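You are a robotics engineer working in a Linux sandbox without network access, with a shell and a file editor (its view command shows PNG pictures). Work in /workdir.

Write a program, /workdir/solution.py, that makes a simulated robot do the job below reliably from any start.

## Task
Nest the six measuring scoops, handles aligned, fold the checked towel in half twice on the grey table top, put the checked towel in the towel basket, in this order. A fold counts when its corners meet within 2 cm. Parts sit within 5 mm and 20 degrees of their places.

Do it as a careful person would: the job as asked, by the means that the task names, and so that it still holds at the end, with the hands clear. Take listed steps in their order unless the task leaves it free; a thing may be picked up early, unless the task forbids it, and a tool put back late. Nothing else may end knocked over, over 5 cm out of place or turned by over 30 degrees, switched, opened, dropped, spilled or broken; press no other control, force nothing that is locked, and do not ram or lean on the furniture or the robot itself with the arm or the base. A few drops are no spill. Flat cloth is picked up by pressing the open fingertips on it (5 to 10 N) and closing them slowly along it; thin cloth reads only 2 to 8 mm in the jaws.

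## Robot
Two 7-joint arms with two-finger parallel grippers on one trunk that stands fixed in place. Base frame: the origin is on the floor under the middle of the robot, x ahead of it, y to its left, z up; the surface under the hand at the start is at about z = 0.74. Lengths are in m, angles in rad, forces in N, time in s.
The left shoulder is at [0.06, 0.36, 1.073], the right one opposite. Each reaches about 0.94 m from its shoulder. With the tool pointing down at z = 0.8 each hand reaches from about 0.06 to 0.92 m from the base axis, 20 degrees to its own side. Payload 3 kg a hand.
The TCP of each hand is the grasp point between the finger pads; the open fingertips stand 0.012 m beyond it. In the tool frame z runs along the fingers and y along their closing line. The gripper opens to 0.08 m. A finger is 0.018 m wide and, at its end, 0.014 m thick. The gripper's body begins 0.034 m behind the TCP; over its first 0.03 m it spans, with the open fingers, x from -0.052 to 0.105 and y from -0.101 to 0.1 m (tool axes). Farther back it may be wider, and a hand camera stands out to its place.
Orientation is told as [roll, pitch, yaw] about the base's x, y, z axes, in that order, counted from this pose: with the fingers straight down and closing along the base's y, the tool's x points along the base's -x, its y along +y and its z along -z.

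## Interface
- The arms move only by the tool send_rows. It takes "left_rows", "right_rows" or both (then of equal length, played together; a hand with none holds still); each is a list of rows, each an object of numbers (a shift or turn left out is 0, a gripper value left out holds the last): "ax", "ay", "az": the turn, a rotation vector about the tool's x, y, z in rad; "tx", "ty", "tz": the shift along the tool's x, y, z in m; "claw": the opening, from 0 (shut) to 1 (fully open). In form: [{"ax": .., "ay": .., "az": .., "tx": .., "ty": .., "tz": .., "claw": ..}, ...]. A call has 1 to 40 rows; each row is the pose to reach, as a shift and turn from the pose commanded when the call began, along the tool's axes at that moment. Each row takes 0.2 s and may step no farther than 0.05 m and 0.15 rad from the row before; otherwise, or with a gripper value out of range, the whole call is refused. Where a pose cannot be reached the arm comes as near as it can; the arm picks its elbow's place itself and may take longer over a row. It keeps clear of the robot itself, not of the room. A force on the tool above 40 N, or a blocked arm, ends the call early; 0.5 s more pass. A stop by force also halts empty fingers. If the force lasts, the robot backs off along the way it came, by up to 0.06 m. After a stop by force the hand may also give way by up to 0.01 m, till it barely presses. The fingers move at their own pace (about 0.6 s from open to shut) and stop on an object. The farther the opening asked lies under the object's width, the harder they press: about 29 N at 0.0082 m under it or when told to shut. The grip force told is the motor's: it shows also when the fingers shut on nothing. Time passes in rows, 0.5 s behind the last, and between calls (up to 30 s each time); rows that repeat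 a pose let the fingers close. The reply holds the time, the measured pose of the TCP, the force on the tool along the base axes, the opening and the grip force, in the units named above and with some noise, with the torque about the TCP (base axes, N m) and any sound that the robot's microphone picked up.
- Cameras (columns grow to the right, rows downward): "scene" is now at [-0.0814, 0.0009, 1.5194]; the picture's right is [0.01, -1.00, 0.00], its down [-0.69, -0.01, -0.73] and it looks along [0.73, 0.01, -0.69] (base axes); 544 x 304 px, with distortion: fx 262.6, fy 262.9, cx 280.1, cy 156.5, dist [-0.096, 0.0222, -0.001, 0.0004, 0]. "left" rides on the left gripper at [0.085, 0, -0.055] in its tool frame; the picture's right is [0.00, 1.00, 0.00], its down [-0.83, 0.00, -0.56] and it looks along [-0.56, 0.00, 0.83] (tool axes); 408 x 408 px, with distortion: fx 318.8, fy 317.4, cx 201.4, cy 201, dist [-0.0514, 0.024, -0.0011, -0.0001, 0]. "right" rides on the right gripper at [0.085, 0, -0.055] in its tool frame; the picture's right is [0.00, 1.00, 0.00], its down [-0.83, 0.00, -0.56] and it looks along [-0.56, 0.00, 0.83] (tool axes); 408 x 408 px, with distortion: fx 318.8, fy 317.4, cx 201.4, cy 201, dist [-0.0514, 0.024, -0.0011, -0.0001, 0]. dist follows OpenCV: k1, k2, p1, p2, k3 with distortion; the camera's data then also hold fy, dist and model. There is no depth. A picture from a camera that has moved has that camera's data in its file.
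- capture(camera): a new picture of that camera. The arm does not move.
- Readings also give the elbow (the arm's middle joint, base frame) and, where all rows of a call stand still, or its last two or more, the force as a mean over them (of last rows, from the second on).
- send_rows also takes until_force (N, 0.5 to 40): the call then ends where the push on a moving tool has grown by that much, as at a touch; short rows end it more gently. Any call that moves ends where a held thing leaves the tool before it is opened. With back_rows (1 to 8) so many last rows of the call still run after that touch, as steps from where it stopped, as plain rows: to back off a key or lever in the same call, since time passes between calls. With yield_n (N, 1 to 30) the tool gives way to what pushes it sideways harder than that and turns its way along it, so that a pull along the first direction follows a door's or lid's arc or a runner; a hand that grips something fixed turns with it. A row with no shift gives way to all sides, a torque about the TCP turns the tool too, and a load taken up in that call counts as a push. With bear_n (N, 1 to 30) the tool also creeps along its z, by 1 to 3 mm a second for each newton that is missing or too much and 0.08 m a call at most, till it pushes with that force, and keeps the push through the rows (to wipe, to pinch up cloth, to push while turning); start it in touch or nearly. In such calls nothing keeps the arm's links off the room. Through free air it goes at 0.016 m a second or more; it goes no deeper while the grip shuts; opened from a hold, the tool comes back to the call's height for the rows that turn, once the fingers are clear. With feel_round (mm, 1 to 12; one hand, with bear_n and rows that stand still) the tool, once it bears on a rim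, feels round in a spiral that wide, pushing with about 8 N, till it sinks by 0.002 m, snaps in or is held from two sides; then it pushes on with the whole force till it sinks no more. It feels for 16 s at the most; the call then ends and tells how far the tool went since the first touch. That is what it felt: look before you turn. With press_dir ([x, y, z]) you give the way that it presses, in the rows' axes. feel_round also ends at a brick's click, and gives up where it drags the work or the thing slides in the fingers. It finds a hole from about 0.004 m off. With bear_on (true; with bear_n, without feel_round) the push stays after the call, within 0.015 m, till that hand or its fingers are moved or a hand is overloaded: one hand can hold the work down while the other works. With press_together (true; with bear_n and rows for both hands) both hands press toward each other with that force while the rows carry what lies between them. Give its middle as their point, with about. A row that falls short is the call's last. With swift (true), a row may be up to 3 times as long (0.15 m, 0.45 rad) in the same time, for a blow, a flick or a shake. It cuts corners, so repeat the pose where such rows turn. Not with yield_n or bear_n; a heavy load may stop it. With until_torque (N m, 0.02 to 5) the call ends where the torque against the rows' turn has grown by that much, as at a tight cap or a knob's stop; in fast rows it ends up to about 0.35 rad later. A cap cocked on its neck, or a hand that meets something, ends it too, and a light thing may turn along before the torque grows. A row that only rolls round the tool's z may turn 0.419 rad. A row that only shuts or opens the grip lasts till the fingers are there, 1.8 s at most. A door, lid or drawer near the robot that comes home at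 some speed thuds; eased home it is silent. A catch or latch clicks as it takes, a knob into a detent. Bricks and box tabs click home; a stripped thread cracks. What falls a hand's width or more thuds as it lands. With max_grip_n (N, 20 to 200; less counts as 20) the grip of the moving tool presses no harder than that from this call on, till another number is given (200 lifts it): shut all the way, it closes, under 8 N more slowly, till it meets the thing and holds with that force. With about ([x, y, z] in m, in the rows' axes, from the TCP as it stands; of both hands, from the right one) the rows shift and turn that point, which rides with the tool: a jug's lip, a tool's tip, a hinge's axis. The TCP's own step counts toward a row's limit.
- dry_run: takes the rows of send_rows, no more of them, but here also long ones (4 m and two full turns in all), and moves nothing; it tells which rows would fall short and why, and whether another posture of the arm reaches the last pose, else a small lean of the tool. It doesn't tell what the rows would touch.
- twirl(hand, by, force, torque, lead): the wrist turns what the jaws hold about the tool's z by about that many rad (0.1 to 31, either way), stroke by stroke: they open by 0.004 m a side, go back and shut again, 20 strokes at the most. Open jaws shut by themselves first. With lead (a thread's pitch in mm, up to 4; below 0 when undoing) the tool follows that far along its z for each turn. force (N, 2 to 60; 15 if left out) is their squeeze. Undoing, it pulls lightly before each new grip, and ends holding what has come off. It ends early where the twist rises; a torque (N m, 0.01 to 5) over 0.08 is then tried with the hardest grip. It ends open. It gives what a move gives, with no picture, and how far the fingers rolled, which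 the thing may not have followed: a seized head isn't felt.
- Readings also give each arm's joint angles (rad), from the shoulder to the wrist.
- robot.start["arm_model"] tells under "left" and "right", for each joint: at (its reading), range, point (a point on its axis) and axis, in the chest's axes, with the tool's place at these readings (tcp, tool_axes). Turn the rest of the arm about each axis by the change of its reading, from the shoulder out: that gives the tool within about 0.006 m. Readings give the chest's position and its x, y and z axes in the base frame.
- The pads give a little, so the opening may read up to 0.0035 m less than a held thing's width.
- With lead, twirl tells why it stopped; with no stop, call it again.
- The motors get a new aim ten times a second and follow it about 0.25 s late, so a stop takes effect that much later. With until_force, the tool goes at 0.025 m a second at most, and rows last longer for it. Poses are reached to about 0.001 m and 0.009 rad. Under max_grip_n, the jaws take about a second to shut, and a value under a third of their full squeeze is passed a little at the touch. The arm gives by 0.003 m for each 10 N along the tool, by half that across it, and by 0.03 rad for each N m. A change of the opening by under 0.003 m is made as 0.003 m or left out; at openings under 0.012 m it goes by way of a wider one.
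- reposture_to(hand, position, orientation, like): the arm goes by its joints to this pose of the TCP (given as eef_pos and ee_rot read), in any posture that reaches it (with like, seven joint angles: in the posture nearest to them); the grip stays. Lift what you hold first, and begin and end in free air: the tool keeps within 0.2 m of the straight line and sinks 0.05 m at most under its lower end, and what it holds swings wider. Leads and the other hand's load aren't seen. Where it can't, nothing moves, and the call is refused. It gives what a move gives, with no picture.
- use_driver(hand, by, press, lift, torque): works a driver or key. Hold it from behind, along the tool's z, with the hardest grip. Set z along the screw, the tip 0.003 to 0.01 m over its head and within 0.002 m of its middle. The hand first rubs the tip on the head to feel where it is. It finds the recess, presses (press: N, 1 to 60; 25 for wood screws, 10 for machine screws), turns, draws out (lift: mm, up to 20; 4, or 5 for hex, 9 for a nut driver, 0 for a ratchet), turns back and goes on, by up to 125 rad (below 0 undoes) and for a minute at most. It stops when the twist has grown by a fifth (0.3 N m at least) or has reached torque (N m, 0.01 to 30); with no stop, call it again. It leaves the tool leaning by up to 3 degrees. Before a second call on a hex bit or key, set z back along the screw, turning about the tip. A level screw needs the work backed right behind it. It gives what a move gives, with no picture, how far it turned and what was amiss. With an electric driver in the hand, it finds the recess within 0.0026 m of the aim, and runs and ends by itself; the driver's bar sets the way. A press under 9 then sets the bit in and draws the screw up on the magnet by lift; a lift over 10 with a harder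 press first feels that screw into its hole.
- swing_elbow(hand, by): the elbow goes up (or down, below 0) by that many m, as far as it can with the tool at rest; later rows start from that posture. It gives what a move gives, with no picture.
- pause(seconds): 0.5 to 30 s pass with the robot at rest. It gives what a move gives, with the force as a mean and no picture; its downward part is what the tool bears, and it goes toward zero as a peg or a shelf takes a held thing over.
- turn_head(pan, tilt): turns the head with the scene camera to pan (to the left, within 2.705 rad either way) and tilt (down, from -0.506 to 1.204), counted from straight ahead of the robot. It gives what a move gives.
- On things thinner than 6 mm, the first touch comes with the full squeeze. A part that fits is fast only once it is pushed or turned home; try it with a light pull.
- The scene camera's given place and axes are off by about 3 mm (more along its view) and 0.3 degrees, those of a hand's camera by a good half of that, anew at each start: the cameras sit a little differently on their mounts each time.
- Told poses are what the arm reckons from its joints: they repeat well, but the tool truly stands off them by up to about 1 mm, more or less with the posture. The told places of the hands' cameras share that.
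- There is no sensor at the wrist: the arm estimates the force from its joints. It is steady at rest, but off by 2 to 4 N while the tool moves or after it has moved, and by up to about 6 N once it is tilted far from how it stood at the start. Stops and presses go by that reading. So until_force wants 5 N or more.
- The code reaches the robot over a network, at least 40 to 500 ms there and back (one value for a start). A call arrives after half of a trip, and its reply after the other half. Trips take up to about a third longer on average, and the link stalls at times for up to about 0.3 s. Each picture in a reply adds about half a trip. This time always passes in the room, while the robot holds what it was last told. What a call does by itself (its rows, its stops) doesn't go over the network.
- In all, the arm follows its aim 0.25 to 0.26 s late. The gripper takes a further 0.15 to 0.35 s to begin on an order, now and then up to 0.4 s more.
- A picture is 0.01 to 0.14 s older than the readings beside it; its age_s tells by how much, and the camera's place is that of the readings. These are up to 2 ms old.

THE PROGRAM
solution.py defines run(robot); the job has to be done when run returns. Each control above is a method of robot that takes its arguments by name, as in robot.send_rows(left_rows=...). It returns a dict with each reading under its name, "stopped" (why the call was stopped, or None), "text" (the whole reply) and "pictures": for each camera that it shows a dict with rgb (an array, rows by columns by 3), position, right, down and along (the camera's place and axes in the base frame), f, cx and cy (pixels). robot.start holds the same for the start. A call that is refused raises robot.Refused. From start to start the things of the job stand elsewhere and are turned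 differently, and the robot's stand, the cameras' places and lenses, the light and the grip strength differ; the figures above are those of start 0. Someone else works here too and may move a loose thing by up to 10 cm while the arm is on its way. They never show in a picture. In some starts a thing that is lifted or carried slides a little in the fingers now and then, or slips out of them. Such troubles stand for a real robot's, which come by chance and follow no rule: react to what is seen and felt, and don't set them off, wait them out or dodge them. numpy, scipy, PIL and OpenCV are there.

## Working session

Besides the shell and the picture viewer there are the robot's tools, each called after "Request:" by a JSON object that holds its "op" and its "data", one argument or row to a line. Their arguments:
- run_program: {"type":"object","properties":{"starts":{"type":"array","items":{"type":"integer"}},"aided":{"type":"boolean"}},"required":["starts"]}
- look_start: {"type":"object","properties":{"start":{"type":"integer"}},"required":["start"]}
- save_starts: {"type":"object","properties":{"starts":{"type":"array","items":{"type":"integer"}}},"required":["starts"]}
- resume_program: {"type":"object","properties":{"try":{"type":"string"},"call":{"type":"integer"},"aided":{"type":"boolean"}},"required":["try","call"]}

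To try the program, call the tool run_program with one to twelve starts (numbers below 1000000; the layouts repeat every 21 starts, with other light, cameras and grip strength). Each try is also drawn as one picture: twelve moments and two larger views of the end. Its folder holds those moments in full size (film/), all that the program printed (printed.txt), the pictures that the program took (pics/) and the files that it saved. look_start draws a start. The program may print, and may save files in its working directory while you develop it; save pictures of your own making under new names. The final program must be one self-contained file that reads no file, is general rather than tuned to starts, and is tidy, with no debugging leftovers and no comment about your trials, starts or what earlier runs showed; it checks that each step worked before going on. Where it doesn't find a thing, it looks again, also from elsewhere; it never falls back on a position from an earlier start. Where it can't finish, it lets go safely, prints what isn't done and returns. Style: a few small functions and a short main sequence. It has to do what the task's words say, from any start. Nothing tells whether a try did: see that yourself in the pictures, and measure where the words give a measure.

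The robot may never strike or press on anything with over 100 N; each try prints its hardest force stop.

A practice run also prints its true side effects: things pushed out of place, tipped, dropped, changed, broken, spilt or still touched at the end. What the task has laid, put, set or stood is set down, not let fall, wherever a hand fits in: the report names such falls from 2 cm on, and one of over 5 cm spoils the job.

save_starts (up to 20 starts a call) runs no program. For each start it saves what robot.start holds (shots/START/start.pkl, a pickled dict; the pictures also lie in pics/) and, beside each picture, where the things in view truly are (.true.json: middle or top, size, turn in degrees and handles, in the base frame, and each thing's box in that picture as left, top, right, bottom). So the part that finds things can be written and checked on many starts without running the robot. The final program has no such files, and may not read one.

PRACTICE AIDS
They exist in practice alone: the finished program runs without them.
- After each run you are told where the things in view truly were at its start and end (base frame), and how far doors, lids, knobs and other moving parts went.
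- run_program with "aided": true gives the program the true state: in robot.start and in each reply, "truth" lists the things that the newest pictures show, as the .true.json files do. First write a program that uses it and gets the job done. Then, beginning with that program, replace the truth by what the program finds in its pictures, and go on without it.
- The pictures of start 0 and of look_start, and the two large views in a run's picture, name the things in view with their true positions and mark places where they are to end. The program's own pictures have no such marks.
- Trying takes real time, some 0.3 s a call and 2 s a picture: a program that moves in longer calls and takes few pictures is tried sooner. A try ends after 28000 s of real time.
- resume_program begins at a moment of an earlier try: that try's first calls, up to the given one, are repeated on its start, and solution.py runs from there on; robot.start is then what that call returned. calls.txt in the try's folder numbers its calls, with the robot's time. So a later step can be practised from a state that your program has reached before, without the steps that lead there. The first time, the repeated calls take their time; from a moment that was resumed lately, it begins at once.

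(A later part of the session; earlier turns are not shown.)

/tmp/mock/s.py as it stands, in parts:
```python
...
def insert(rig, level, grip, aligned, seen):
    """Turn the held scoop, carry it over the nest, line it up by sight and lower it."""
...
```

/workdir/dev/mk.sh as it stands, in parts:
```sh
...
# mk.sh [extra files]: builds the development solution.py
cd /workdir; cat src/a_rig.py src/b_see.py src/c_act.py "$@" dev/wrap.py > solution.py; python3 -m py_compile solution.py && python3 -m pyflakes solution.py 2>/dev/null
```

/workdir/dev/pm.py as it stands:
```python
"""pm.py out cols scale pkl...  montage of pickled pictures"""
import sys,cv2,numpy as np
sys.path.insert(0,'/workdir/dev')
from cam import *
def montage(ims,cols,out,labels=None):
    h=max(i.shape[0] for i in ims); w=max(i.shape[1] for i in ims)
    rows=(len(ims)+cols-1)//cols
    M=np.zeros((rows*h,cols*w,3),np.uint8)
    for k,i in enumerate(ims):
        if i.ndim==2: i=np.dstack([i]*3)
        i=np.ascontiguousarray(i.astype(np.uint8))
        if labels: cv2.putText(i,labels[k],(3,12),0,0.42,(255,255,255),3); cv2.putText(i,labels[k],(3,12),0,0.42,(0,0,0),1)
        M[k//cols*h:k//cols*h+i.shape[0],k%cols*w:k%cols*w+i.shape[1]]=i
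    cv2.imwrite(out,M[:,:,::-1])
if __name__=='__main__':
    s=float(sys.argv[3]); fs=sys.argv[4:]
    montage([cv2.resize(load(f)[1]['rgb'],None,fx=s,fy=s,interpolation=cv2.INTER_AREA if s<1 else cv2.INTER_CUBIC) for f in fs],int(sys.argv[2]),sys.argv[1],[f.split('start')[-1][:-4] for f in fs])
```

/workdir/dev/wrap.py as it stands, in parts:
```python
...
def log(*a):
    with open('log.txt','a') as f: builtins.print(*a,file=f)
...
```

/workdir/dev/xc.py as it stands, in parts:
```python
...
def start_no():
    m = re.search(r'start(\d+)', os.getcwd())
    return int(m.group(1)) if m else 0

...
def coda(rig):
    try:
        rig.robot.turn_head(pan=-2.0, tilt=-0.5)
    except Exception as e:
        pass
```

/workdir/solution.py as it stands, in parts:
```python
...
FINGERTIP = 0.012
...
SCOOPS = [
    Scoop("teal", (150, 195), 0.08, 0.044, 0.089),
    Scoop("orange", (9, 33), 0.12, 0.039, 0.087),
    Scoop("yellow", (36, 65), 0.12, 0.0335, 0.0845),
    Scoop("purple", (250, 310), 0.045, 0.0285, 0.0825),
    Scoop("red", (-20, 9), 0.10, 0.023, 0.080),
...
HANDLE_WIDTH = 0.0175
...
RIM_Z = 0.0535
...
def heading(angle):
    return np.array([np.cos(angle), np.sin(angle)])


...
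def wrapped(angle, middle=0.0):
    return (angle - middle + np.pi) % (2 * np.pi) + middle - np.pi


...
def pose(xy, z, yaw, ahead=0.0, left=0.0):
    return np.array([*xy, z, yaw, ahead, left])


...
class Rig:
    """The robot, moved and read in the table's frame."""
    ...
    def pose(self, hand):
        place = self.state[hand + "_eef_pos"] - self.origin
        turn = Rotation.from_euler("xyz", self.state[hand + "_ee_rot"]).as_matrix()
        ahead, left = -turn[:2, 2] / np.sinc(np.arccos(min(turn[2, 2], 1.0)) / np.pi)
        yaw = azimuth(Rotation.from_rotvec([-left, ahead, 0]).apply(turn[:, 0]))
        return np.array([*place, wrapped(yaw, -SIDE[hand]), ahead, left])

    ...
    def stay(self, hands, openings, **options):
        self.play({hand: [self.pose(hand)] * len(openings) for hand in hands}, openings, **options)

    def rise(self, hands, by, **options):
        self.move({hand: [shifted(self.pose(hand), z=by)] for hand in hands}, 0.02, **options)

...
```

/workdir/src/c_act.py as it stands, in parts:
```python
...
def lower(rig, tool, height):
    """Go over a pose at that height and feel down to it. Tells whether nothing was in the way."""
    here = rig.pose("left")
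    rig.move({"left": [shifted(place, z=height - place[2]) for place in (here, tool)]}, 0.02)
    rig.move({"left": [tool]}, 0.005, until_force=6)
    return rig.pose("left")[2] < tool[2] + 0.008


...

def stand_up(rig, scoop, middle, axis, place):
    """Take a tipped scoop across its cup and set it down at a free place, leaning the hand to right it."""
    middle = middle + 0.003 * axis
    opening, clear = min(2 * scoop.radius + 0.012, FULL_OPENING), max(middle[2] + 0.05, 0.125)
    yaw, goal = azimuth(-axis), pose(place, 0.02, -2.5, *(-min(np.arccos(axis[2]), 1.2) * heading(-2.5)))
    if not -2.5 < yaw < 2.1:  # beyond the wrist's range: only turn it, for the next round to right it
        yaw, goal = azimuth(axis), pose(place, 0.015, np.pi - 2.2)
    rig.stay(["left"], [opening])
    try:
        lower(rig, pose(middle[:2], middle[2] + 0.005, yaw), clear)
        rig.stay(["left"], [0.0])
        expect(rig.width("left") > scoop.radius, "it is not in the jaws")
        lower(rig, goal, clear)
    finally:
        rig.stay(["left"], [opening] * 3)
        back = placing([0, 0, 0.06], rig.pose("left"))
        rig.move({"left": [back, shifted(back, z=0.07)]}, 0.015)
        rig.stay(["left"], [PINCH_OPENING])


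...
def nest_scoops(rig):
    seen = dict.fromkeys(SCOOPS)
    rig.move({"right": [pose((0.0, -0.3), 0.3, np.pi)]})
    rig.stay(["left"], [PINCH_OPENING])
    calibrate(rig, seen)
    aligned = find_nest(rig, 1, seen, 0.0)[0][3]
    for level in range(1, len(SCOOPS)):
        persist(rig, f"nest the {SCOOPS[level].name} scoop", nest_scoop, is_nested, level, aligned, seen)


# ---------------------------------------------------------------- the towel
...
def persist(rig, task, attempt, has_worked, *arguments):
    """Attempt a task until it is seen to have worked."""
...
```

```bash
cd /workdir; ls runs/047_start81/pics | tr '\n' ' '; cat runs/047_start81/pics/$(ls runs/047_start81/pics | grep json | sed -n 8p); cat dev/cam.py | head -40; sed -n 60,110p runs/047_start81/calls.txt | cut -c1-150
```

```text
000_left.json 000_left.png 000_right.json 000_right.png 000_scene.json 000_scene.png 004_right.json 004_right.png 009_left.json 009_left.png 013_left.json 013_left.png 017_left.json 017_left.png 021_left.json 021_left.png 024_left.json 024_left.png 034_left.json 034_left.png 044_left.json 044_left.png 047_left.json 047_left.png 057_left.json 057_left.png 067_left.json 067_left.png 071_left.json 071_left.png 081_left.json 081_left.png 091_left.json 091_left.png 095_left.json 095_left.png 105_left.json 105_left.png 114_left.json 114_left.png 118_left.json 118_left.png 128_left.json 128_left.png 137_left.json 137_left.png 141_right.json 141_right.png 144_right.json 144_right.png 154_right.json 154_right.png 156_left.json 156_left.png 157_right.json 157_right.png 167_left.json 167_left.png 168_right.json 168_right.png 177_right.json 177_right.png 184_right.json 184_right.png 191_right.json 191_right.png 193_right.json 193_right.png 202_right.json 202_right.png 211_right.json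 211_right.png 218_right.json 218_right.png 225_right.json 225_right.png 227_right.json 227_right.png 243_right.json 243_right.png 245_right.json 245_right.png {"position": [0.5392, 0.2596, 0.9446], "right": [-0.0001, 1.0, -0.0003], "down": [0.8246, 0.0002, 0.5658], "along": [0.5658, -0.0002, -0.8246], "f": 318.8, "cx": 201.4, "cy": 201.0, "fy": 317.4, "dist": [-0.0514, 0.024, -0.0011, -0.0001, 0], "model": "radial", "age_s": 0.04}import numpy as np, cv2, pickle, json
def project(pic, P):
    d = np.asarray(P, float) - pic['position']
    z = d @ pic['along']
    zz = np.maximum(z, 1e-3)
    x, y = d @ pic['right'] / zz, d @ pic['down'] / zz
    k1, k2, p1, p2, k3 = pic['dist']
    r2 = x * x + y * y
    s = 1 + r2 * (k1 + r2 * (k2 + r2 * k3))
    u = pic['cx'] + pic['f'] * (x * s + 2 * p1 * x * y + p2 * (r2 + 2 * x * x))
    v = pic['cy'] + pic['fy'] * (y * s + p1 * (r2 + 2 * y * y) + 2 * p2 * x * y)
    bad = (z < 1e-2) | (r2 > 2.5)
    return np.stack([np.where(bad, -1e3, u), np.where(bad, -1e3, v)], -1)
def ortho(pic, x0, x1, y0, y1, z, res, img=None):
    # image: up = +x, left = +y
    xs = np.arange(x1, x0, -res); ys = np.arange(y1, y0, -res)
    X, Y = np.meshgrid(xs, ys, indexing='ij')
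    uv = project(pic, np.stack([X, Y, np.full_like(X, z)], -1)).astype(np.float32)
    return cv2.remap(pic['rgb'] if img is None else img, uv[..., 0], uv[..., 1], cv2.INTER_LINEAR)
def load(f):
    r = pickle.load(open(f, 'rb'))
    return r, list(r['pictures'].values())[0]
def loadpng(f):
    p = json.load(open(f[:-4] + '.json'))
    p = {k: (np.array(v) if isinstance(v, list) else v) for k, v in p.items()}
    p['rgb'] = cv2.imread(f)[:, :, ::-1].copy()
    return p
60 92.8 s send_rows
61 95.1 s send_rows
62 101.7 s send_rows
63 103.8 s send_rows
64 104.9 s swing_elbow
65 105.2 s capture
66 106.7 s send_rows
67 109.2 s send_rows
68 110.3 s send_rows
69 111.7 s send_rows
70 113.1 s send_rows
71 114.2 s send_rows
72 115.3 s swing_elbow
73 115.5 s capture
74 121.4 s send_rows
75 122.4 s swing_elbow
76 122.7 s capture
77 124.2 s send_rows
78 125.4 s send_rows
79 127.4 s send_rows
80 129.8 s send_rows
81 136.3 s send_rows
82 138.1 s send_rows
83 139.4 s swing_elbow
84 139.7 s capture
85 141.2 s send_rows
86 143.7 s send_rows
87 145.1 s send_rows
88 146.4 s send_rows
89 147.8 s send_rows
90 148.9 s send_rows
91 150.0 s swing_elbow
92 150.2 s capture
93 156.1 s send_rows
94 157.1 s swing_elbow
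95 157.4 s capture
96 159.1 s send_rows
97 160.3 s send_rows
98 162.2 s send_rows
99 164.4 s send_rows
100 171.0 s send_rows
101 172.7 s send_rows
102 173.8 s swing_elbow
103 174.0 s capture
104 175.4 s send_rows
105 178.0 s send_rows
106 179.8 s send_rows
107 181.2 s send_rows
108 182.3 s send_rows
109 183.6 s send_rows
110 184.7 s swing_elbow
```

View /workdir/runs/047_start76/film.png

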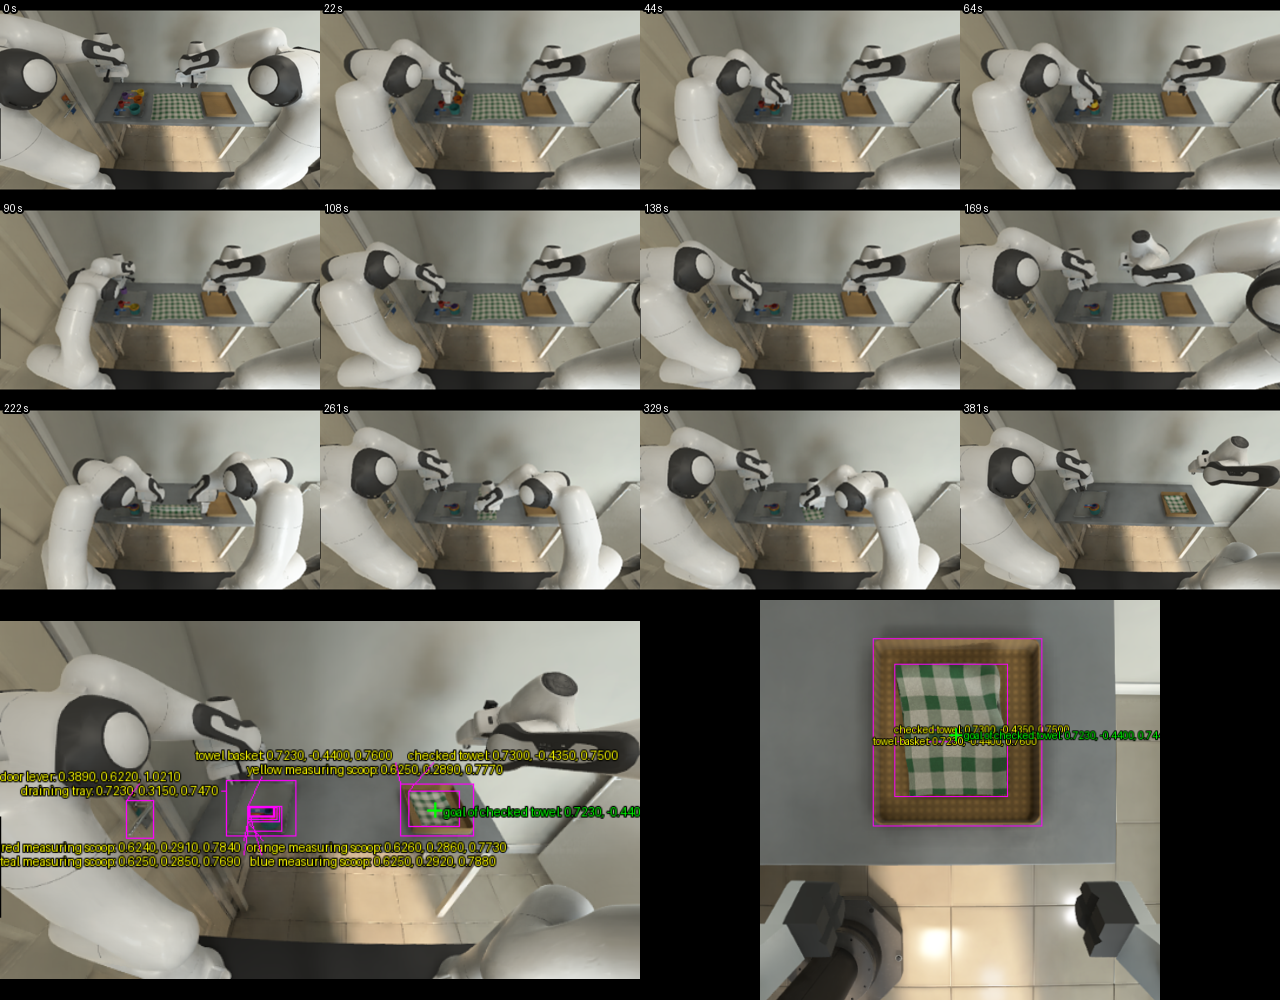

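```bash
cd /workdir; python3 - <<'E'
import sys,glob,cv2,numpy as np
sys.path.insert(0,'dev')
from pm import montage
ims=[];lab=[]
for s in (76,81):
    fs=sorted(glob.glob('runs/047_start%d/pics/*_left.png'%s))
    fs=[f for f in fs if int(f.split('/')[-1][:3])<140][-5:]
    for f in [fs[0],fs[1],fs[3],fs[4]]:
        ims.append(cv2.imread(f)[:,:,::-1]); lab.append(f[9:].replace('pics/',''))
montage(ims,4,'/tmp/a.png',lab)
E
```

```text
(no output)
```

View /tmp/a.png

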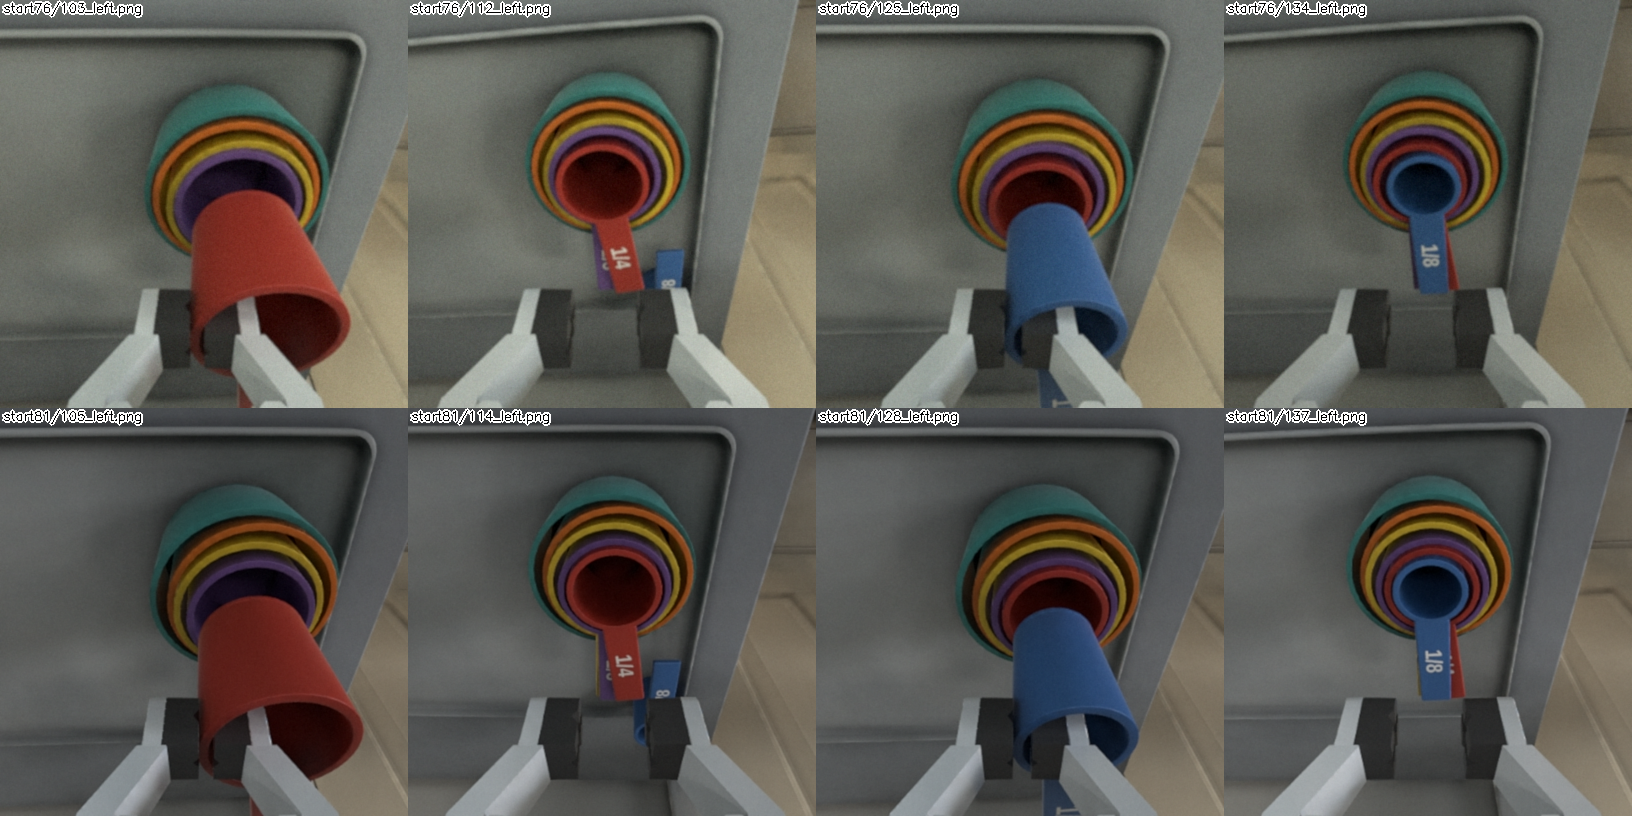

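```bash
cd /workdir; cp solution.py /tmp/solution_047.py; cp -r src /tmp/src_047; python3 - <<'E'
def sub(p,a,b):
    s=open(p).read(); assert s.count(a)==1,(p,a,s.count(a)); open(p,'w').write(s.replace(a,b))
sub('src/c_act.py','''def stand_up(rig''','''def square_handles(rig, level, aligned, seen):
    """Close the fingers loosely round all the handles at once."""
    place = seen[SCOOPS[0]][:2] + 0.066 * heading(aligned)
    rig.stay(["left"], [0.056])
    if lower(rig, pose(place, RIM_Z + FINGERTIP - 0.006, wrapped(2 * aligned, 0.5) / 2), 0.11):
        rig.stay(["left"], [*np.linspace(0.05, HANDLE_WIDTH + 0.002, 9), 0.035])
    rig.rise(["left"], 0.04)


def stand_up(rig''')
sub('src/c_act.py','''is_nested, level, aligned, seen)
''','''is_nested, level, aligned, seen)
    persist(rig, "square the handles", square_handles, is_nested, level, aligned, seen)
''')
sub('src/c_act.py','< 0.14\n','< 0.2\n')
E
dev/mk.sh; python3 dev/mock.py | tail -3
cat > dev/x10.py <<'E'

# induced yaw errors (practice only)
_insert = insert
def insert(rig, level, grip, aligned, seen):
    rng = np.random.default_rng(start_no() * 10 + level + 1000)
    return _insert(rig, level, grip, aligned + rng.uniform(-0.16, 0.16), seen)
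def run(robot):
    global print
    print = lambda *a: log('PRINT', *a)
    rig = Rig(robot); rig.origin[0] = 0.5125
    try:
        nest_scoops(rig)
    except Trouble as e:
        builtins.print('not done', e); log('NOT DONE', e)
    coda(rig)
E
dev/mk.sh dev/xc.py dev/x10.py
```

```text
ok 219 calls 453.8999999999999 s
```

Request:
{"op": "run_program", "data": {
  "starts": [0,1,6,7,10,13,17,18],
  "aided": true
}}

```text
start 0: the program ran to its end; ended at 169 s after 117 calls; force stops 0; side effects: none; picture: runs/048_start0/film.png
truly, at the start (base frame, m): orange measuring scoop middle [0.735, 0.281, 0.769], turned 90.0 degrees; yellow measuring scoop middle [0.835, 0.276, 0.769], turned 90.0 degrees; purple measuring scoop middle [0.785, 0.358, 0.769], turned -90.0 degrees; red measuring scoop middle [0.677, 0.362, 0.769], turned -90.0 degrees; blue measuring scoop middle [0.589, 0.373, 0.768], turned -90.0 degrees; checked towel middle [0.725, -0.074, 0.741], its own corners [[0.55, 0.135, 0.741], [0.577, -0.287, 0.741], [0.893, -0.277, 0.741], [0.866, 0.145, 0.742]], 100% lying open; grey table top top [0.78, -0.06, 0.74], turned -90.0 degrees; towel basket top [0.723, -0.44, 0.744], turned -90.0 degrees; teal measuring scoop middle [0.625, 0.285, 0.769], turned 90.0 degrees; door lever middle [0.389, 0.622, 1.021], turned to -0.0 degrees (shut 0.0, open 40.0); draining tray middle [0.723, 0.315, 0.747], turned -90.0 degrees
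truly, at the end (base frame, m): orange measuring scoop middle [0.625, 0.286, 0.773], turned 90.0 degrees; yellow measuring scoop middle [0.625, 0.287, 0.777], turned 89.0 degrees; purple measuring scoop middle [0.625, 0.287, 0.781], turned 89.0 degrees; red measuring scoop middle [0.624, 0.291, 0.784], turned 89.0 degrees; blue measuring scoop middle [0.624, 0.291, 0.788], turned 91.0 degrees; checked towel middle [0.725, -0.074, 0.741], its own corners [[0.55, 0.135, 0.741], [0.577, -0.287, 0.741], [0.893, -0.277, 0.741], [0.866, 0.145, 0.742]], 100% lying open; teal measuring scoop middle [0.625, 0.285, 0.769], turned 90.0 degrees; draining tray middle [0.723, 0.315, 0.747], turned -90.0 degrees; towel basket middle [0.723, -0.44, 0.76], turned -90.0 degrees
truly, parts that move: door lever turns from 0 (shut) to 40 (open) degrees: -0 at the start, -0 to -0 on the way, -0 at the end

start 1: the program ran to its end; ended at 222 s after 120 calls; force stops 0; side effects: none; picture: runs/048_start1/film.png
truly, at the start (base frame, m): orange measuring scoop middle [0.735, 0.231, 0.769], turned 90.0 degrees; yellow measuring scoop middle [0.835, 0.226, 0.769], turned 90.0 degrees; purple measuring scoop middle [0.785, 0.308, 0.769], turned -90.0 degrees; red measuring scoop middle [0.677, 0.312, 0.769], turned -90.0 degrees; blue measuring scoop middle [0.589, 0.323, 0.768], turned -90.0 degrees; checked towel middle [0.723, -0.104, 0.741], its own corners [[0.556, 0.112, 0.741], [0.567, -0.311, 0.741], [0.883, -0.314, 0.741], [0.872, 0.11, 0.742]], 100% lying open; grey table top top [0.78, -0.11, 0.74], turned -90.0 degrees; towel basket top [0.723, -0.49, 0.744], turned -90.0 degrees; teal measuring scoop middle [0.625, 0.235, 0.769], turned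 90.0 degrees; door lever middle [0.389, 0.572, 1.021], turned to -0.0 degrees (shut 0.0, open 40.0); draining tray middle [0.723, 0.265, 0.747], turned -90.0 degrees
truly, at the end (base frame, m): orange measuring scoop middle [0.626, 0.238, 0.773], turned 88.0 degrees; yellow measuring scoop middle [0.631, 0.239, 0.777], turned 83.0 degrees; purple measuring scoop middle [0.633, 0.238, 0.781], turned 81.0 degrees; red measuring scoop middle [0.63, 0.242, 0.784], turned 89.0 degrees; blue measuring scoop middle [0.635, 0.246, 0.788], turned 81.0 degrees; checked towel middle [0.723, -0.104, 0.741], its own corners [[0.556, 0.112, 0.741], [0.567, -0.311, 0.741], [0.883, -0.314, 0.741], [0.872, 0.11, 0.742]], 100% lying open; teal measuring scoop middle [0.625, 0.236, 0.769], turned 90.0 degrees; draining tray middle [0.723, 0.265, 0.747], turned -90.0 degrees; towel basket middle [0.723, -0.49, 0.76], turned -90.0 degrees
truly, parts that move: door lever turns from 0 (shut) to 40 (open) degrees: -0 at the start, -0 to -0 on the way, -0 at the end

start 6: the program ran to its end; ended at 205 s after 117 calls; force stops 0; side effects: none; picture: runs/048_start6/film.png
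truly, at the start (base frame, m): orange measuring scoop middle [0.735, 0.331, 0.769], turned 90.0 degrees; yellow measuring scoop middle [0.835, 0.326, 0.769], turned 90.0 degrees; purple measuring scoop middle [0.785, 0.408, 0.769], turned -90.0 degrees; red measuring scoop middle [0.677, 0.412, 0.769], turned -90.0 degrees; blue measuring scoop middle [0.589, 0.423, 0.768], turned -90.0 degrees; checked towel middle [0.699, -0.012, 0.741], its own corners [[0.515, 0.189, 0.741], [0.561, -0.232, 0.741], [0.876, -0.207, 0.741], [0.83, 0.213, 0.742]], 100% lying open; grey table top top [0.78, -0.01, 0.74], turned -90.0 degrees; towel basket top [0.723, -0.39, 0.744], turned -90.0 degrees; door lever middle [0.389, 0.672, 1.021], turned to -0.0 degrees (shut 0.0, open 40.0); teal measuring scoop middle [0.625, 0.335, 0.769], turned 90.0 degrees; draining tray middle [0.723, 0.365, 0.747], turned -90.0 degrees; door middle [0.1, 0.672, 0.999], turned to 0.0 degrees (shut 0.0, open 100.0)
truly, at the end (base frame, m): orange measuring scoop middle [0.625, 0.336, 0.773], turned 91.0 degrees; yellow measuring scoop middle [0.625, 0.337, 0.777], turned 90.0 degrees; purple measuring scoop middle [0.626, 0.339, 0.781], turned 93.0 degrees; red measuring scoop middle [0.63, 0.343, 0.784], turned 88.0 degrees; blue measuring scoop middle [0.625, 0.346, 0.788], turned 98.0 degrees; checked towel middle [0.699, -0.012, 0.741], its own corners [[0.515, 0.189, 0.741], [0.561, -0.232, 0.741], [0.876, -0.207, 0.741], [0.83, 0.213, 0.742]], 100% lying open; teal measuring scoop middle [0.625, 0.335, 0.769], turned 90.0 degrees; draining tray middle [0.723, 0.365, 0.747], turned -90.0 degrees; towel basket middle [0.723, -0.39, 0.76], turned -90.0 degrees
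truly, parts that move: door lever turns from 0 (shut) to 40 (open) degrees: -0 at the start, -0 to -0 on the way, -0 at the end; door turns from 0 (shut) to 100 (open) degrees: 0 at the start, 0 to 0 on the way, 0 at the end

start 7: the program ran to its end; ended at 180 s after 117 calls; force stops 0; side effects: none; picture: runs/048_start7/film.png
truly, at the start (base frame, m): orange measuring scoop middle [0.735, 0.381, 0.769], turned 90.0 degrees; yellow measuring scoop middle [0.835, 0.377, 0.769], turned 90.0 degrees; purple measuring scoop middle [0.785, 0.458, 0.769], turned -90.0 degrees; red measuring scoop middle [0.677, 0.462, 0.769], turned -90.0 degrees; blue measuring scoop middle [0.589, 0.473, 0.768], turned -90.0 degrees; checked towel middle [0.706, 0.058, 0.741], its own corners [[0.524, 0.261, 0.741], [0.566, -0.16, 0.741], [0.881, -0.139, 0.741], [0.839, 0.282, 0.742]], 100% lying open; grey table top top [0.78, 0.04, 0.74], turned -90.0 degrees; towel basket top [0.723, -0.34, 0.744], turned -90.0 degrees; teal measuring scoop middle [0.625, 0.386, 0.769], turned 90.0 degrees; towel basket middle [0.723, -0.34, 0.76], turned -90.0 degrees; door lever middle [0.389, 0.722, 1.021], turned to -0.0 degrees (shut 0.0, open 40.0); draining tray middle [0.723, 0.415, 0.747], turned -90.0 degrees
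truly, at the end (base frame, m): orange measuring scoop middle [0.624, 0.388, 0.773], turned 90.0 degrees; yellow measuring scoop middle [0.625, 0.389, 0.777], turned 92.0 degrees; purple measuring scoop middle [0.624, 0.388, 0.781], turned 90.0 degrees; red measuring scoop middle [0.621, 0.392, 0.784], turned 96.0 degrees; blue measuring scoop middle [0.621, 0.395, 0.788], turned 95.0 degrees; checked towel middle [0.706, 0.058, 0.741], its own corners [[0.524, 0.261, 0.741], [0.566, -0.16, 0.741], [0.881, -0.139, 0.741], [0.839, 0.282, 0.742]], 100% lying open; teal measuring scoop middle [0.625, 0.385, 0.769], turned 90.0 degrees; draining tray middle [0.723, 0.415, 0.747], turned -90.0 degrees; towel basket middle [0.723, -0.34, 0.76], turned -90.0 degrees
truly, parts that move: door lever turns from 0 (shut) to 40 (open) degrees: -0 at the start, -0 to -0 on the way, -0 at the end

start 10: the program ran to its end; ended at 194 s after 117 calls; force stops 0; side effects: none; picture: runs/048_start10/film.png
truly, at the start (base frame, m): orange measuring scoop middle [0.735, 0.231, 0.769], turned 90.0 degrees; yellow measuring scoop middle [0.835, 0.227, 0.769], turned 90.0 degrees; purple measuring scoop middle [0.785, 0.308, 0.769], turned -90.0 degrees; red measuring scoop middle [0.677, 0.312, 0.769], turned -90.0 degrees; blue measuring scoop middle [0.589, 0.323, 0.768], turned -90.0 degrees; checked towel middle [0.696, -0.115, 0.741], its own corners [[0.52, 0.094, 0.741], [0.549, -0.329, 0.741], [0.865, -0.317, 0.741], [0.836, 0.105, 0.742]], 100% lying open; grey table top top [0.78, -0.11, 0.74], turned -90.0 degrees; towel basket top [0.723, -0.49, 0.744], turned -90.0 degrees; door lever middle [0.389, 0.572, 1.021], turned to -0.0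 degrees (shut 0.0, open 40.0); teal measuring scoop middle [0.625, 0.236, 0.769], turned 90.0 degrees; draining tray middle [0.723, 0.265, 0.747], turned -90.0 degrees; towel basket middle [0.723, -0.49, 0.76], turned -90.0 degrees
truly, at the end (base frame, m): orange measuring scoop middle [0.626, 0.236, 0.773], turned 92.0 degrees; yellow measuring scoop middle [0.626, 0.237, 0.777], turned 90.0 degrees; purple measuring scoop middle [0.624, 0.241, 0.781], turned 89.0 degrees; red measuring scoop middle [0.627, 0.241, 0.784], turned 87.0 degrees; blue measuring scoop middle [0.623, 0.241, 0.788], turned 95.0 degrees; checked towel middle [0.696, -0.115, 0.741], its own corners [[0.52, 0.094, 0.741], [0.549, -0.329, 0.741], [0.865, -0.317, 0.741], [0.836, 0.105, 0.742]], 100% lying open; teal measuring scoop middle [0.625, 0.235, 0.769], turned 90.0 degrees; draining tray middle [0.723, 0.265, 0.747], turned -90.0 degrees; towel basket middle [0.723, -0.49, 0.76], turned -90.0 degrees
truly, parts that move: door lever turns from 0 (shut) to 40 (open) degrees: -0 at the start, -0 to -0 on the way, -0 at the end

start 13: the program ran to its end; ended at 192 s after 117 calls; force stops 0; side effects: none; picture: runs/048_start13/film.png
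truly, at the start (base frame, m): orange measuring scoop middle [0.735, 0.281, 0.769], turned 90.0 degrees; yellow measuring scoop middle [0.835, 0.277, 0.769], turned 90.0 degrees; purple measuring scoop middle [0.785, 0.358, 0.769], turned -90.0 degrees; red measuring scoop middle [0.677, 0.362, 0.769], turned -90.0 degrees; blue measuring scoop middle [0.589, 0.373, 0.768], turned -90.0 degrees; checked towel middle [0.713, -0.083, 0.741], its own corners [[0.537, 0.126, 0.741], [0.566, -0.297, 0.741], [0.882, -0.285, 0.741], [0.853, 0.137, 0.742]], 100% lying open; grey table top top [0.78, -0.06, 0.74], turned -90.0 degrees; towel basket top [0.723, -0.44, 0.744], turned -90.0 degrees; teal measuring scoop middle [0.625, 0.286, 0.769], turned 90.0 degrees; draining tray middle [0.723, 0.315, 0.747], turned -90.0 degrees; door lever middle [0.389, 0.622, 1.021], turned to -0.0 degrees (shut 0.0, open 40.0)
truly, at the end (base frame, m): orange measuring scoop middle [0.625, 0.288, 0.773], turned 89.0 degrees; yellow measuring scoop middle [0.624, 0.288, 0.777], turned 88.0 degrees; purple measuring scoop middle [0.625, 0.288, 0.781], turned 89.0 degrees; red measuring scoop middle [0.623, 0.291, 0.784], turned 93.0 degrees; blue measuring scoop middle [0.622, 0.291, 0.788], turned 96.0 degrees; checked towel middle [0.713, -0.083, 0.741], its own corners [[0.537, 0.126, 0.741], [0.566, -0.297, 0.741], [0.882, -0.285, 0.741], [0.853, 0.137, 0.742]], 100% lying open; teal measuring scoop middle [0.625, 0.286, 0.769], turned 90.0 degrees; draining tray middle [0.723, 0.315, 0.747], turned -90.0 degrees; towel basket middle [0.723, -0.44, 0.76], turned -90.0 degrees
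truly, parts that move: door lever turns from 0 (shut) to 40 (open) degrees: -0 at the start, -0 to -0 on the way, -0 at the end

start 17: the program ran to its end; ended at 178 s after 117 calls; force stops 0; side effects: none; picture: runs/048_start17/film.png
truly, at the start (base frame, m): orange measuring scoop middle [0.735, 0.381, 0.769], turned 90.0 degrees; yellow measuring scoop middle [0.835, 0.377, 0.769], turned 90.0 degrees; purple measuring scoop middle [0.785, 0.458, 0.769], turned -90.0 degrees; red measuring scoop middle [0.677, 0.462, 0.769], turned -90.0 degrees; blue measuring scoop middle [0.589, 0.473, 0.768], turned -90.0 degrees; checked towel middle [0.774, 0.058, 0.741], its own corners [[0.601, 0.269, 0.741], [0.624, -0.153, 0.741], [0.94, -0.147, 0.741], [0.917, 0.276, 0.742]], 100% lying open; grey table top top [0.78, 0.04, 0.74], turned -90.0 degrees; towel basket top [0.723, -0.34, 0.744], turned -90.0 degrees; door lever middle [0.389, 0.722, 1.021], turned to -0.0 degrees (shut 0.0, open 40.0); teal measuring scoop middle [0.625, 0.386, 0.769], turned 90.0 degrees; draining tray middle [0.723, 0.415, 0.747], turned -90.0 degrees; door middle [0.1, 0.722, 0.999], turned to 0.0 degrees (shut 0.0, open 100.0)
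truly, at the end (base frame, m): orange measuring scoop middle [0.625, 0.387, 0.773], turned 91.0 degrees; yellow measuring scoop middle [0.626, 0.387, 0.777], turned 92.0 degrees; purple measuring scoop middle [0.626, 0.39, 0.781], turned 91.0 degrees; red measuring scoop middle [0.625, 0.392, 0.784], turned 91.0 degrees; blue measuring scoop middle [0.625, 0.392, 0.788], turned 91.0 degrees; teal measuring scoop middle [0.625, 0.385, 0.769], turned 90.0 degrees; draining tray middle [0.723, 0.415, 0.747], turned -90.0 degrees; towel basket middle [0.723, -0.34, 0.76], turned -90.0 degrees
truly, parts that move: door lever turns from 0 (shut) to 40 (open) degrees: -0 at the start, -0 to -0 on the way, -0 at the end; door turns from 0 (shut) to 100 (open) degrees: 0 at the start, 0 to 0 on the way, 0 at the end

start 18: the program ran to its end; ended at 254 s after 138 calls; force stops 0; side effects: none; picture: runs/048_start18/film.png
truly, at the start (base frame, m): orange measuring scoop middle [0.735, 0.281, 0.769], turned 90.0 degrees; yellow measuring scoop middle [0.835, 0.276, 0.769], turned 90.0 degrees; purple measuring scoop middle [0.785, 0.358, 0.769], turned -90.0 degrees; red measuring scoop middle [0.677, 0.362, 0.769], turned -90.0 degrees; blue measuring scoop middle [0.589, 0.373, 0.768], turned -90.0 degrees; checked towel middle [0.707, -0.066, 0.741], its own corners [[0.516, 0.128, 0.741], [0.577, -0.291, 0.741], [0.891, -0.255, 0.741], [0.83, 0.164, 0.742]], 100% lying open; grey table top top [0.78, -0.06, 0.74], turned -90.0 degrees; towel basket top [0.723, -0.44, 0.744], turned -90.0 degrees; teal measuring scoop middle [0.625, 0.285, 0.769], turned 90.0 degrees; door lever middle [0.389, 0.622, 1.021], turned to -0.0 degrees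 (shut 0.0, open 40.0); draining tray middle [0.723, 0.315, 0.747], turned -90.0 degrees
truly, at the end (base frame, m): orange measuring scoop middle [0.625, 0.288, 0.773], turned 89.0 degrees; yellow measuring scoop middle [0.625, 0.288, 0.777], turned 91.0 degrees; purple measuring scoop middle [0.623, 0.291, 0.781], turned 91.0 degrees; red measuring scoop middle [0.621, 0.293, 0.784], turned 95.0 degrees; blue measuring scoop middle [0.621, 0.297, 0.788], turned 94.0 degrees; checked towel middle [0.707, -0.066, 0.741], its own corners [[0.516, 0.128, 0.741], [0.577, -0.291, 0.741], [0.891, -0.255, 0.741], [0.83, 0.164, 0.742]], 100% lying open; teal measuring scoop middle [0.625, 0.285, 0.769], turned 90.0 degrees; draining tray middle [0.723, 0.315, 0.747], turned -90.0 degrees; towel basket middle [0.723, -0.44, 0.76], turned -90.0 degrees
truly, parts that move: door lever turns from 0 (shut) to 40 (open) degrees: -0 at the start, -0 to -0 on the way, -0 at the end
```

```bash
cd /workdir; for d in runs/048_*; do echo $d; grep -E "NESTED .* 5 |STOP|PRINT|NOTE" $d/log.txt | cut -c1-170; grep square_handles $d/arm.txt | cut -c1-150; done
```

```text
runs/048_start0
  NESTED True 5 [(0, 0, 4, 1), (0, -1, 8, -3), (1, -1, 11, -5), (0, 0, 15, -4), (-1, 0, 19, -3)]
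  NESTED True 5 [(0, -1, 4, 0), (0, -1, 8, -1), (0, -2, 11, -1), (-1, 0, 15, -1), (0, -1, 19, 1)]
  NESTED fan 5 [(0, -1, 4, 0), (0, -1, 8, -1), (0, -2, 11, -1), (-1, 0, 15, -1), (0, -1, 19, 1)]
109 155.3 nest_scoops>square_handles [0.624, 0.263, 0.889] [0.0, -0.0, 1.43] 0.0561 [-0.7, 0.7, 0.6] [0.23, 0.3, 1.34] [0.513, -0.3, 1.04] [-0.0, -0.0
110 157.0 nest_scoops>square_handles>lower [0.625, 0.33, 0.85] [0.0, 0.0, 1.57] 0.0561 [-0.7, 0.8, -0.4] [0.26, 0.31, 1.33] [0.513, -0.3, 1.04] [-0.0,
111 159.8 nest_scoops>square_handles>lower [0.625, 0.33, 0.799] [0.0, 0.0, 1.57] 0.0561 [0.0, 0.8, 1.3] [0.28, 0.3, 1.3] [0.513, -0.3, 1.04] [-0.0, -0
112 163.2 nest_scoops>square_handles [0.625, 0.33, 0.8] [-0.0, -0.0, 1.57] 0.0351 [-0.3, 1.2, 0.5] [0.28, 0.3, 1.3] [0.513, -0.3, 1.04] [-0.0, -0.0, 3
113 164.3 nest_scoops>square_handles [0.625, 0.33, 0.839] [-0.0, -0.0, 1.57] 0.0351 [0.6, 1.8, 0.1] [0.26, 0.31, 1.32] [0.513, -0.3, 1.04] [-0.0, -0.0
runs/048_start1
  NESTED True 5 [(0, 0, 4, -4), (0, 0, 8, -4), (0, -1, 11, 6), (0, 1, 15, -1), (0, 1, 19, -2)]
  NESTED True 5 [(0, 1, 4, -2), (3, 0, 8, -7), (4, -2, 11, -9), (5, 0, 15, -1), (5, 3, 19, -9)]
  NESTED fan 5 [(0, 1, 4, -2), (3, 0, 8, -7), (4, -2, 11, -9), (5, 0, 15, -1), (5, 3, 19, -9)]
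112 204.8 nest_scoops>square_handles [0.623, 0.214, 0.89] [-0.0, 0.0, 1.45] 0.0559 [0.4, 0.5, -0.5] [0.23, 0.29, 1.34] [0.513, -0.3, 1.04] [0.0, 0.0, 
113 207.1 nest_scoops>square_handles>lower [0.623, 0.279, 0.85] [-0.0, 0.0, 1.58] 0.0559 [-0.1, 0.3, -0.2] [0.25, 0.3, 1.33] [0.513, -0.3, 1.04] [0.0,
114 210.2 nest_scoops>square_handles>lower [0.624, 0.28, 0.8] [-0.0, -0.0, 1.58] 0.0559 [-0.4, 0.3, 0.9] [0.28, 0.29, 1.31] [0.513, -0.3, 1.04] [0.0, 
115 213.7 nest_scoops>square_handles [0.624, 0.28, 0.8] [-0.0, -0.0, 1.58] 0.0351 [-0.3, 0.5, 0.6] [0.28, 0.29, 1.31] [0.513, -0.3, 1.04] [0.0, 0.0, 3
116 215.2 nest_scoops>square_handles [0.624, 0.28, 0.839] [-0.0, -0.0, 1.58] 0.0351 [-0.2, 0.1, -1.0] [0.26, 0.3, 1.33] [0.513, -0.3, 1.04] [0.0, 0.0,
runs/048_start10
  NESTED True 5 [(1, 0, 4, 6), (0, 0, 8, 0), (-1, 2, 11, -5), (-1, 0, 15, -6), (1, -1, 19, 3)]
  NESTED True 5 [(2, 0, 4, 2), (1, -1, 8, 0), (-1, 2, 11, -1), (1, 0, 15, -3), (1, -1, 19, 5)]
  NESTED fan 5 [(2, 0, 4, 2), (1, -1, 8, 0), (-1, 2, 11, -1), (1, 0, 15, -3), (1, -1, 19, 5)]
109 178.3 nest_scoops>square_handles [0.625, 0.214, 0.89] [0.0, -0.0, 1.61] 0.0562 [1.7, -1.7, 0.3] [0.23, 0.28, 1.34] [0.512, -0.3, 1.04] [-0.0, 0.0,
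110 180.3 nest_scoops>square_handles>lower [0.626, 0.28, 0.85] [0.0, 0.0, 1.58] 0.0562 [0.3, -2.3, 0.4] [0.25, 0.29, 1.33] [0.512, -0.3, 1.04] [-0.0, 
111 183.2 nest_scoops>square_handles>lower [0.625, 0.28, 0.799] [-0.0, 0.0, 1.58] 0.0562 [0.1, -1.1, 1.5] [0.28, 0.29, 1.3] [0.512, -0.3, 1.04] [-0.0,
112 186.6 nest_scoops>square_handles [0.625, 0.279, 0.799] [-0.0, 0.0, 1.58] 0.0354 [0.1, -1.1, 1.5] [0.28, 0.29, 1.3] [0.512, -0.3, 1.04] [-0.0, 0.0,
113 187.9 nest_scoops>square_handles [0.625, 0.28, 0.839] [-0.0, 0.0, 1.58] 0.0354 [0.1, -1.1, -2.0] [0.26, 0.29, 1.32] [0.512, -0.3, 1.04] [-0.0, 0.0
runs/048_start13
  NESTED True 5 [(0, 1, 4, -2), (-2, 0, 8, -8), (1, -1, 11, -1), (0, -1, 15, 2), (1, -1, 19, 5)]
  NESTED True 5 [(0, 1, 4, -1), (-2, -1, 8, -2), (0, -2, 11, -1), (-1, -1, 15, 3), (0, -2, 19, 6)]
  NESTED fan 5 [(0, 1, 4, -1), (-2, -1, 8, -2), (0, -2, 11, -1), (-1, -1, 15, 3), (0, -2, 19, 6)]
109 177.4 nest_scoops>square_handles [0.625, 0.264, 0.89] [0.0, 0.0, 1.6] 0.056 [1.1, 0.6, 0.9] [0.24, 0.32, 1.34] [0.512, -0.3, 1.04] [-0.0, 0.0, -3.
110 179.3 nest_scoops>square_handles>lower [0.624, 0.33, 0.85] [0.0, 0.0, 1.58] 0.056 [-0.6, -0.2, 0.1] [0.26, 0.34, 1.33] [0.512, -0.3, 1.04] [-0.0, 
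111 182.2 nest_scoops>square_handles>lower [0.626, 0.331, 0.8] [-0.0, 0.0, 1.57] 0.056 [-0.5, -0.2, 1.6] [0.29, 0.34, 1.31] [0.512, -0.3, 1.04] [-0.0,
112 185.6 nest_scoops>square_handles [0.625, 0.33, 0.799] [-0.0, 0.0, 1.57] 0.0352 [-0.1, 0.0, 1.4] [0.29, 0.34, 1.31] [0.512, -0.3, 1.04] [-0.0, 0.0,
113 186.9 nest_scoops>square_handles [0.625, 0.33, 0.84] [-0.0, 0.0, 1.57] 0.0352 [0.6, 0.7, -0.5] [0.26, 0.34, 1.33] [0.512, -0.3, 1.04] [-0.0, 0.0, 
runs/048_start17
  NESTED True 5 [(0, 0, 4, 2), (0, -1, 8, 9), (0, 0, 11, 4), (-1, 0, 15, 5), (1, -2, 19, 5)]
  NESTED True 5 [(0, 1, 4, 1), (2, -1, 8, 2), (1, 1, 11, 1), (0, 1, 15, 1), (1, 0, 19, 1)]
  NESTED fan 5 [(0, 1, 4, 1), (2, -1, 8, 2), (1, 1, 11, 1), (0, 1, 15, 1), (1, 0, 19, 1)]
109 163.3 nest_scoops>square_handles [0.624, 0.363, 0.89] [0.0, 0.0, 1.72] 0.056 [1.8, 0.7, -0.3] [0.23, 0.33, 1.35] [0.513, -0.3, 1.04] [0.0, 0.0, 3.
110 165.2 nest_scoops>square_handles>lower [0.624, 0.429, 0.85] [0.0, -0.0, 1.57] 0.056 [1.3, -0.1, 0.0] [0.26, 0.35, 1.33] [0.513, -0.3, 1.04] [0.0, 
111 168.0 nest_scoops>square_handles>lower [0.625, 0.428, 0.799] [0.0, 0.0, 1.57] 0.056 [1.1, 2.0, -1.4] [0.29, 0.35, 1.3] [0.513, -0.3, 1.04] [0.0, 0
112 171.4 nest_scoops>square_handles [0.625, 0.429, 0.8] [0.0, 0.0, 1.57] 0.0353 [1.2, 2.0, -1.4] [0.29, 0.35, 1.3] [0.513, -0.3, 1.04] [0.0, 0.0, 3.1
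113 172.7 nest_scoops>square_handles [0.624, 0.429, 0.839] [0.0, 0.0, 1.58] 0.0353 [-0.2, 1.3, -1.8] [0.27, 0.35, 1.32] [0.513, -0.3, 1.04] [0.0, 0.0,
runs/048_start18
  STOP 38 nest_scoops>nest_scoop>add_scoop>lower stopped in row 5 (left hand): the force on the tool changed by as much as was asked; the c
PRINT Trying to nest the yellow scoop: the fingers met something.
  NESTED True 5 [(1, 3, 4, -3), (1, 0, 8, 4), (0, -1, 11, -6), (-1, 1, 15, 3), (0, 0, 19, 4)]
  NESTED True 5 [(0, 2, 4, -1), (0, 0, 8, 1), (-2, 2, 11, 1), (-2, 2, 15, 5), (-2, 5, 19, 4)]
  NESTED fan 5 [(0, 2, 4, -1), (0, 0, 8, 1), (-2, 2, 11, 1), (-2, 2, 15, 5), (-2, 5, 19, 4)]
130 236.9 nest_scoops>square_handles [0.625, 0.263, 0.89] [0.0, -0.0, 1.63] 0.0564 [0.4, 1.4, 0.1] [0.23, 0.29, 1.34] [0.512, -0.3, 1.04] [0.0, -0.0, 
131 239.1 nest_scoops>square_handles>lower [0.625, 0.328, 0.85] [-0.0, 0.0, 1.57] 0.0564 [0.3, -0.8, 0.4] [0.26, 0.31, 1.33] [0.512, -0.3, 1.04] [0.0,
132 242.2 nest_scoops>square_handles>lower [0.625, 0.329, 0.799] [-0.0, 0.0, 1.57] 0.0564 [-0.1, -0.5, -0.9] [0.28, 0.3, 1.3] [0.512, -0.3, 1.04] [0.0
133 245.6 nest_scoops>square_handles [0.625, 0.329, 0.799] [-0.0, 0.0, 1.57] 0.0348 [-0.2, -0.6, -1.1] [0.28, 0.3, 1.3] [0.512, -0.3, 1.04] [0.0, -0.0
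134 247.1 nest_scoops>square_handles [0.624, 0.329, 0.839] [-0.0, 0.0, 1.57] 0.0348 [0.1, 0.4, -1.0] [0.26, 0.3, 1.32] [0.512, -0.3, 1.04] [0.0, -0.0,
runs/048_start6
  NESTED True 5 [(0, 0, 4, 1), (0, 0, 8, -4), (1, -1, 11, 10), (-1, 0, 15, -4), (0, -1, 19, 10)]
  NESTED True 5 [(0, 0, 4, 1), (0, -1, 8, 0), (2, 0, 11, 3), (4, 2, 15, -2), (4, 4, 19, 8)]
  NESTED fan 5 [(0, 0, 4, 1), (0, -1, 8, 0), (2, 0, 11, 3), (4, 2, 15, -2), (4, 4, 19, 8)]
109 188.5 nest_scoops>square_handles [0.625, 0.314, 0.89] [0.0, -0.01, 1.77] 0.0563 [1.6, 2.2, 0.9] [0.24, 0.33, 1.35] [0.513, -0.3, 1.04] [0.0, 0.0, 
110 190.8 nest_scoops>square_handles>lower [0.626, 0.379, 0.85] [-0.01, 0.0, 1.57] 0.0563 [0.4, 0.8, 1.7] [0.26, 0.35, 1.33] [0.513, -0.3, 1.04] [0.0,
111 193.8 nest_scoops>square_handles>lower [0.624, 0.38, 0.799] [0.0, 0.0, 1.57] 0.0563 [0.9, 2.7, 0.3] [0.29, 0.36, 1.31] [0.513, -0.3, 1.04] [0.0, 0
112 197.4 nest_scoops>square_handles [0.624, 0.38, 0.799] [0.0, 0.0, 1.58] 0.0346 [-0.2, 2.2, 0.9] [0.29, 0.36, 1.31] [0.513, -0.3, 1.04] [0.0, 0.0, -
113 198.9 nest_scoops>square_handles [0.624, 0.378, 0.839] [0.0, 0.0, 1.58] 0.0346 [-0.8, 2.5, -1.1] [0.26, 0.35, 1.33] [0.513, -0.3, 1.04] [0.0, 0.0,
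runs/048_start7
  NESTED True 5 [(0, 2, 4, -4), (2, 1, 8, 0), (1, 0, 11, -3), (3, -1, 15, 6), (0, -1, 19, 6)]
  NESTED True 5 [(-1, 2, 4, 0), (1, 1, 8, 2), (-1, -2, 11, 0), (-1, 1, 15, 6), (-1, 3, 19, 5)]
  NESTED fan 5 [(-1, 2, 4, 0), (1, 1, 8, 2), (-1, -2, 11, 0), (-1, 1, 15, 6), (-1, 3, 19, 5)]
109 164.5 nest_scoops>square_handles [0.624, 0.362, 0.891] [-0.0, 0.0, 1.75] 0.056 [0.3, -0.4, -1.0] [0.23, 0.32, 1.35] [0.512, -0.3, 1.04] [0.0, -0.0
110 167.2 nest_scoops>square_handles>lower [0.625, 0.428, 0.85] [-0.0, -0.0, 1.57] 0.056 [0.5, -0.9, -2.5] [0.26, 0.34, 1.33] [0.512, -0.3, 1.04] [0.0
111 170.1 nest_scoops>square_handles>lower [0.623, 0.428, 0.799] [-0.0, -0.0, 1.58] 0.056 [1.0, -0.8, -1.0] [0.29, 0.34, 1.3] [0.512, -0.3, 1.04] [0.0
112 173.5 nest_scoops>square_handles [0.623, 0.428, 0.799] [-0.0, -0.0, 1.58] 0.0351 [1.0, -0.7, -1.1] [0.29, 0.34, 1.3] [0.512, -0.3, 1.04] [0.0, -0.
113 174.8 nest_scoops>square_handles [0.622, 0.428, 0.839] [-0.0, -0.0, 1.58] 0.0351 [0.8, -0.8, -1.4] [0.27, 0.34, 1.32] [0.512, -0.3, 1.04] [0.0, -0
```

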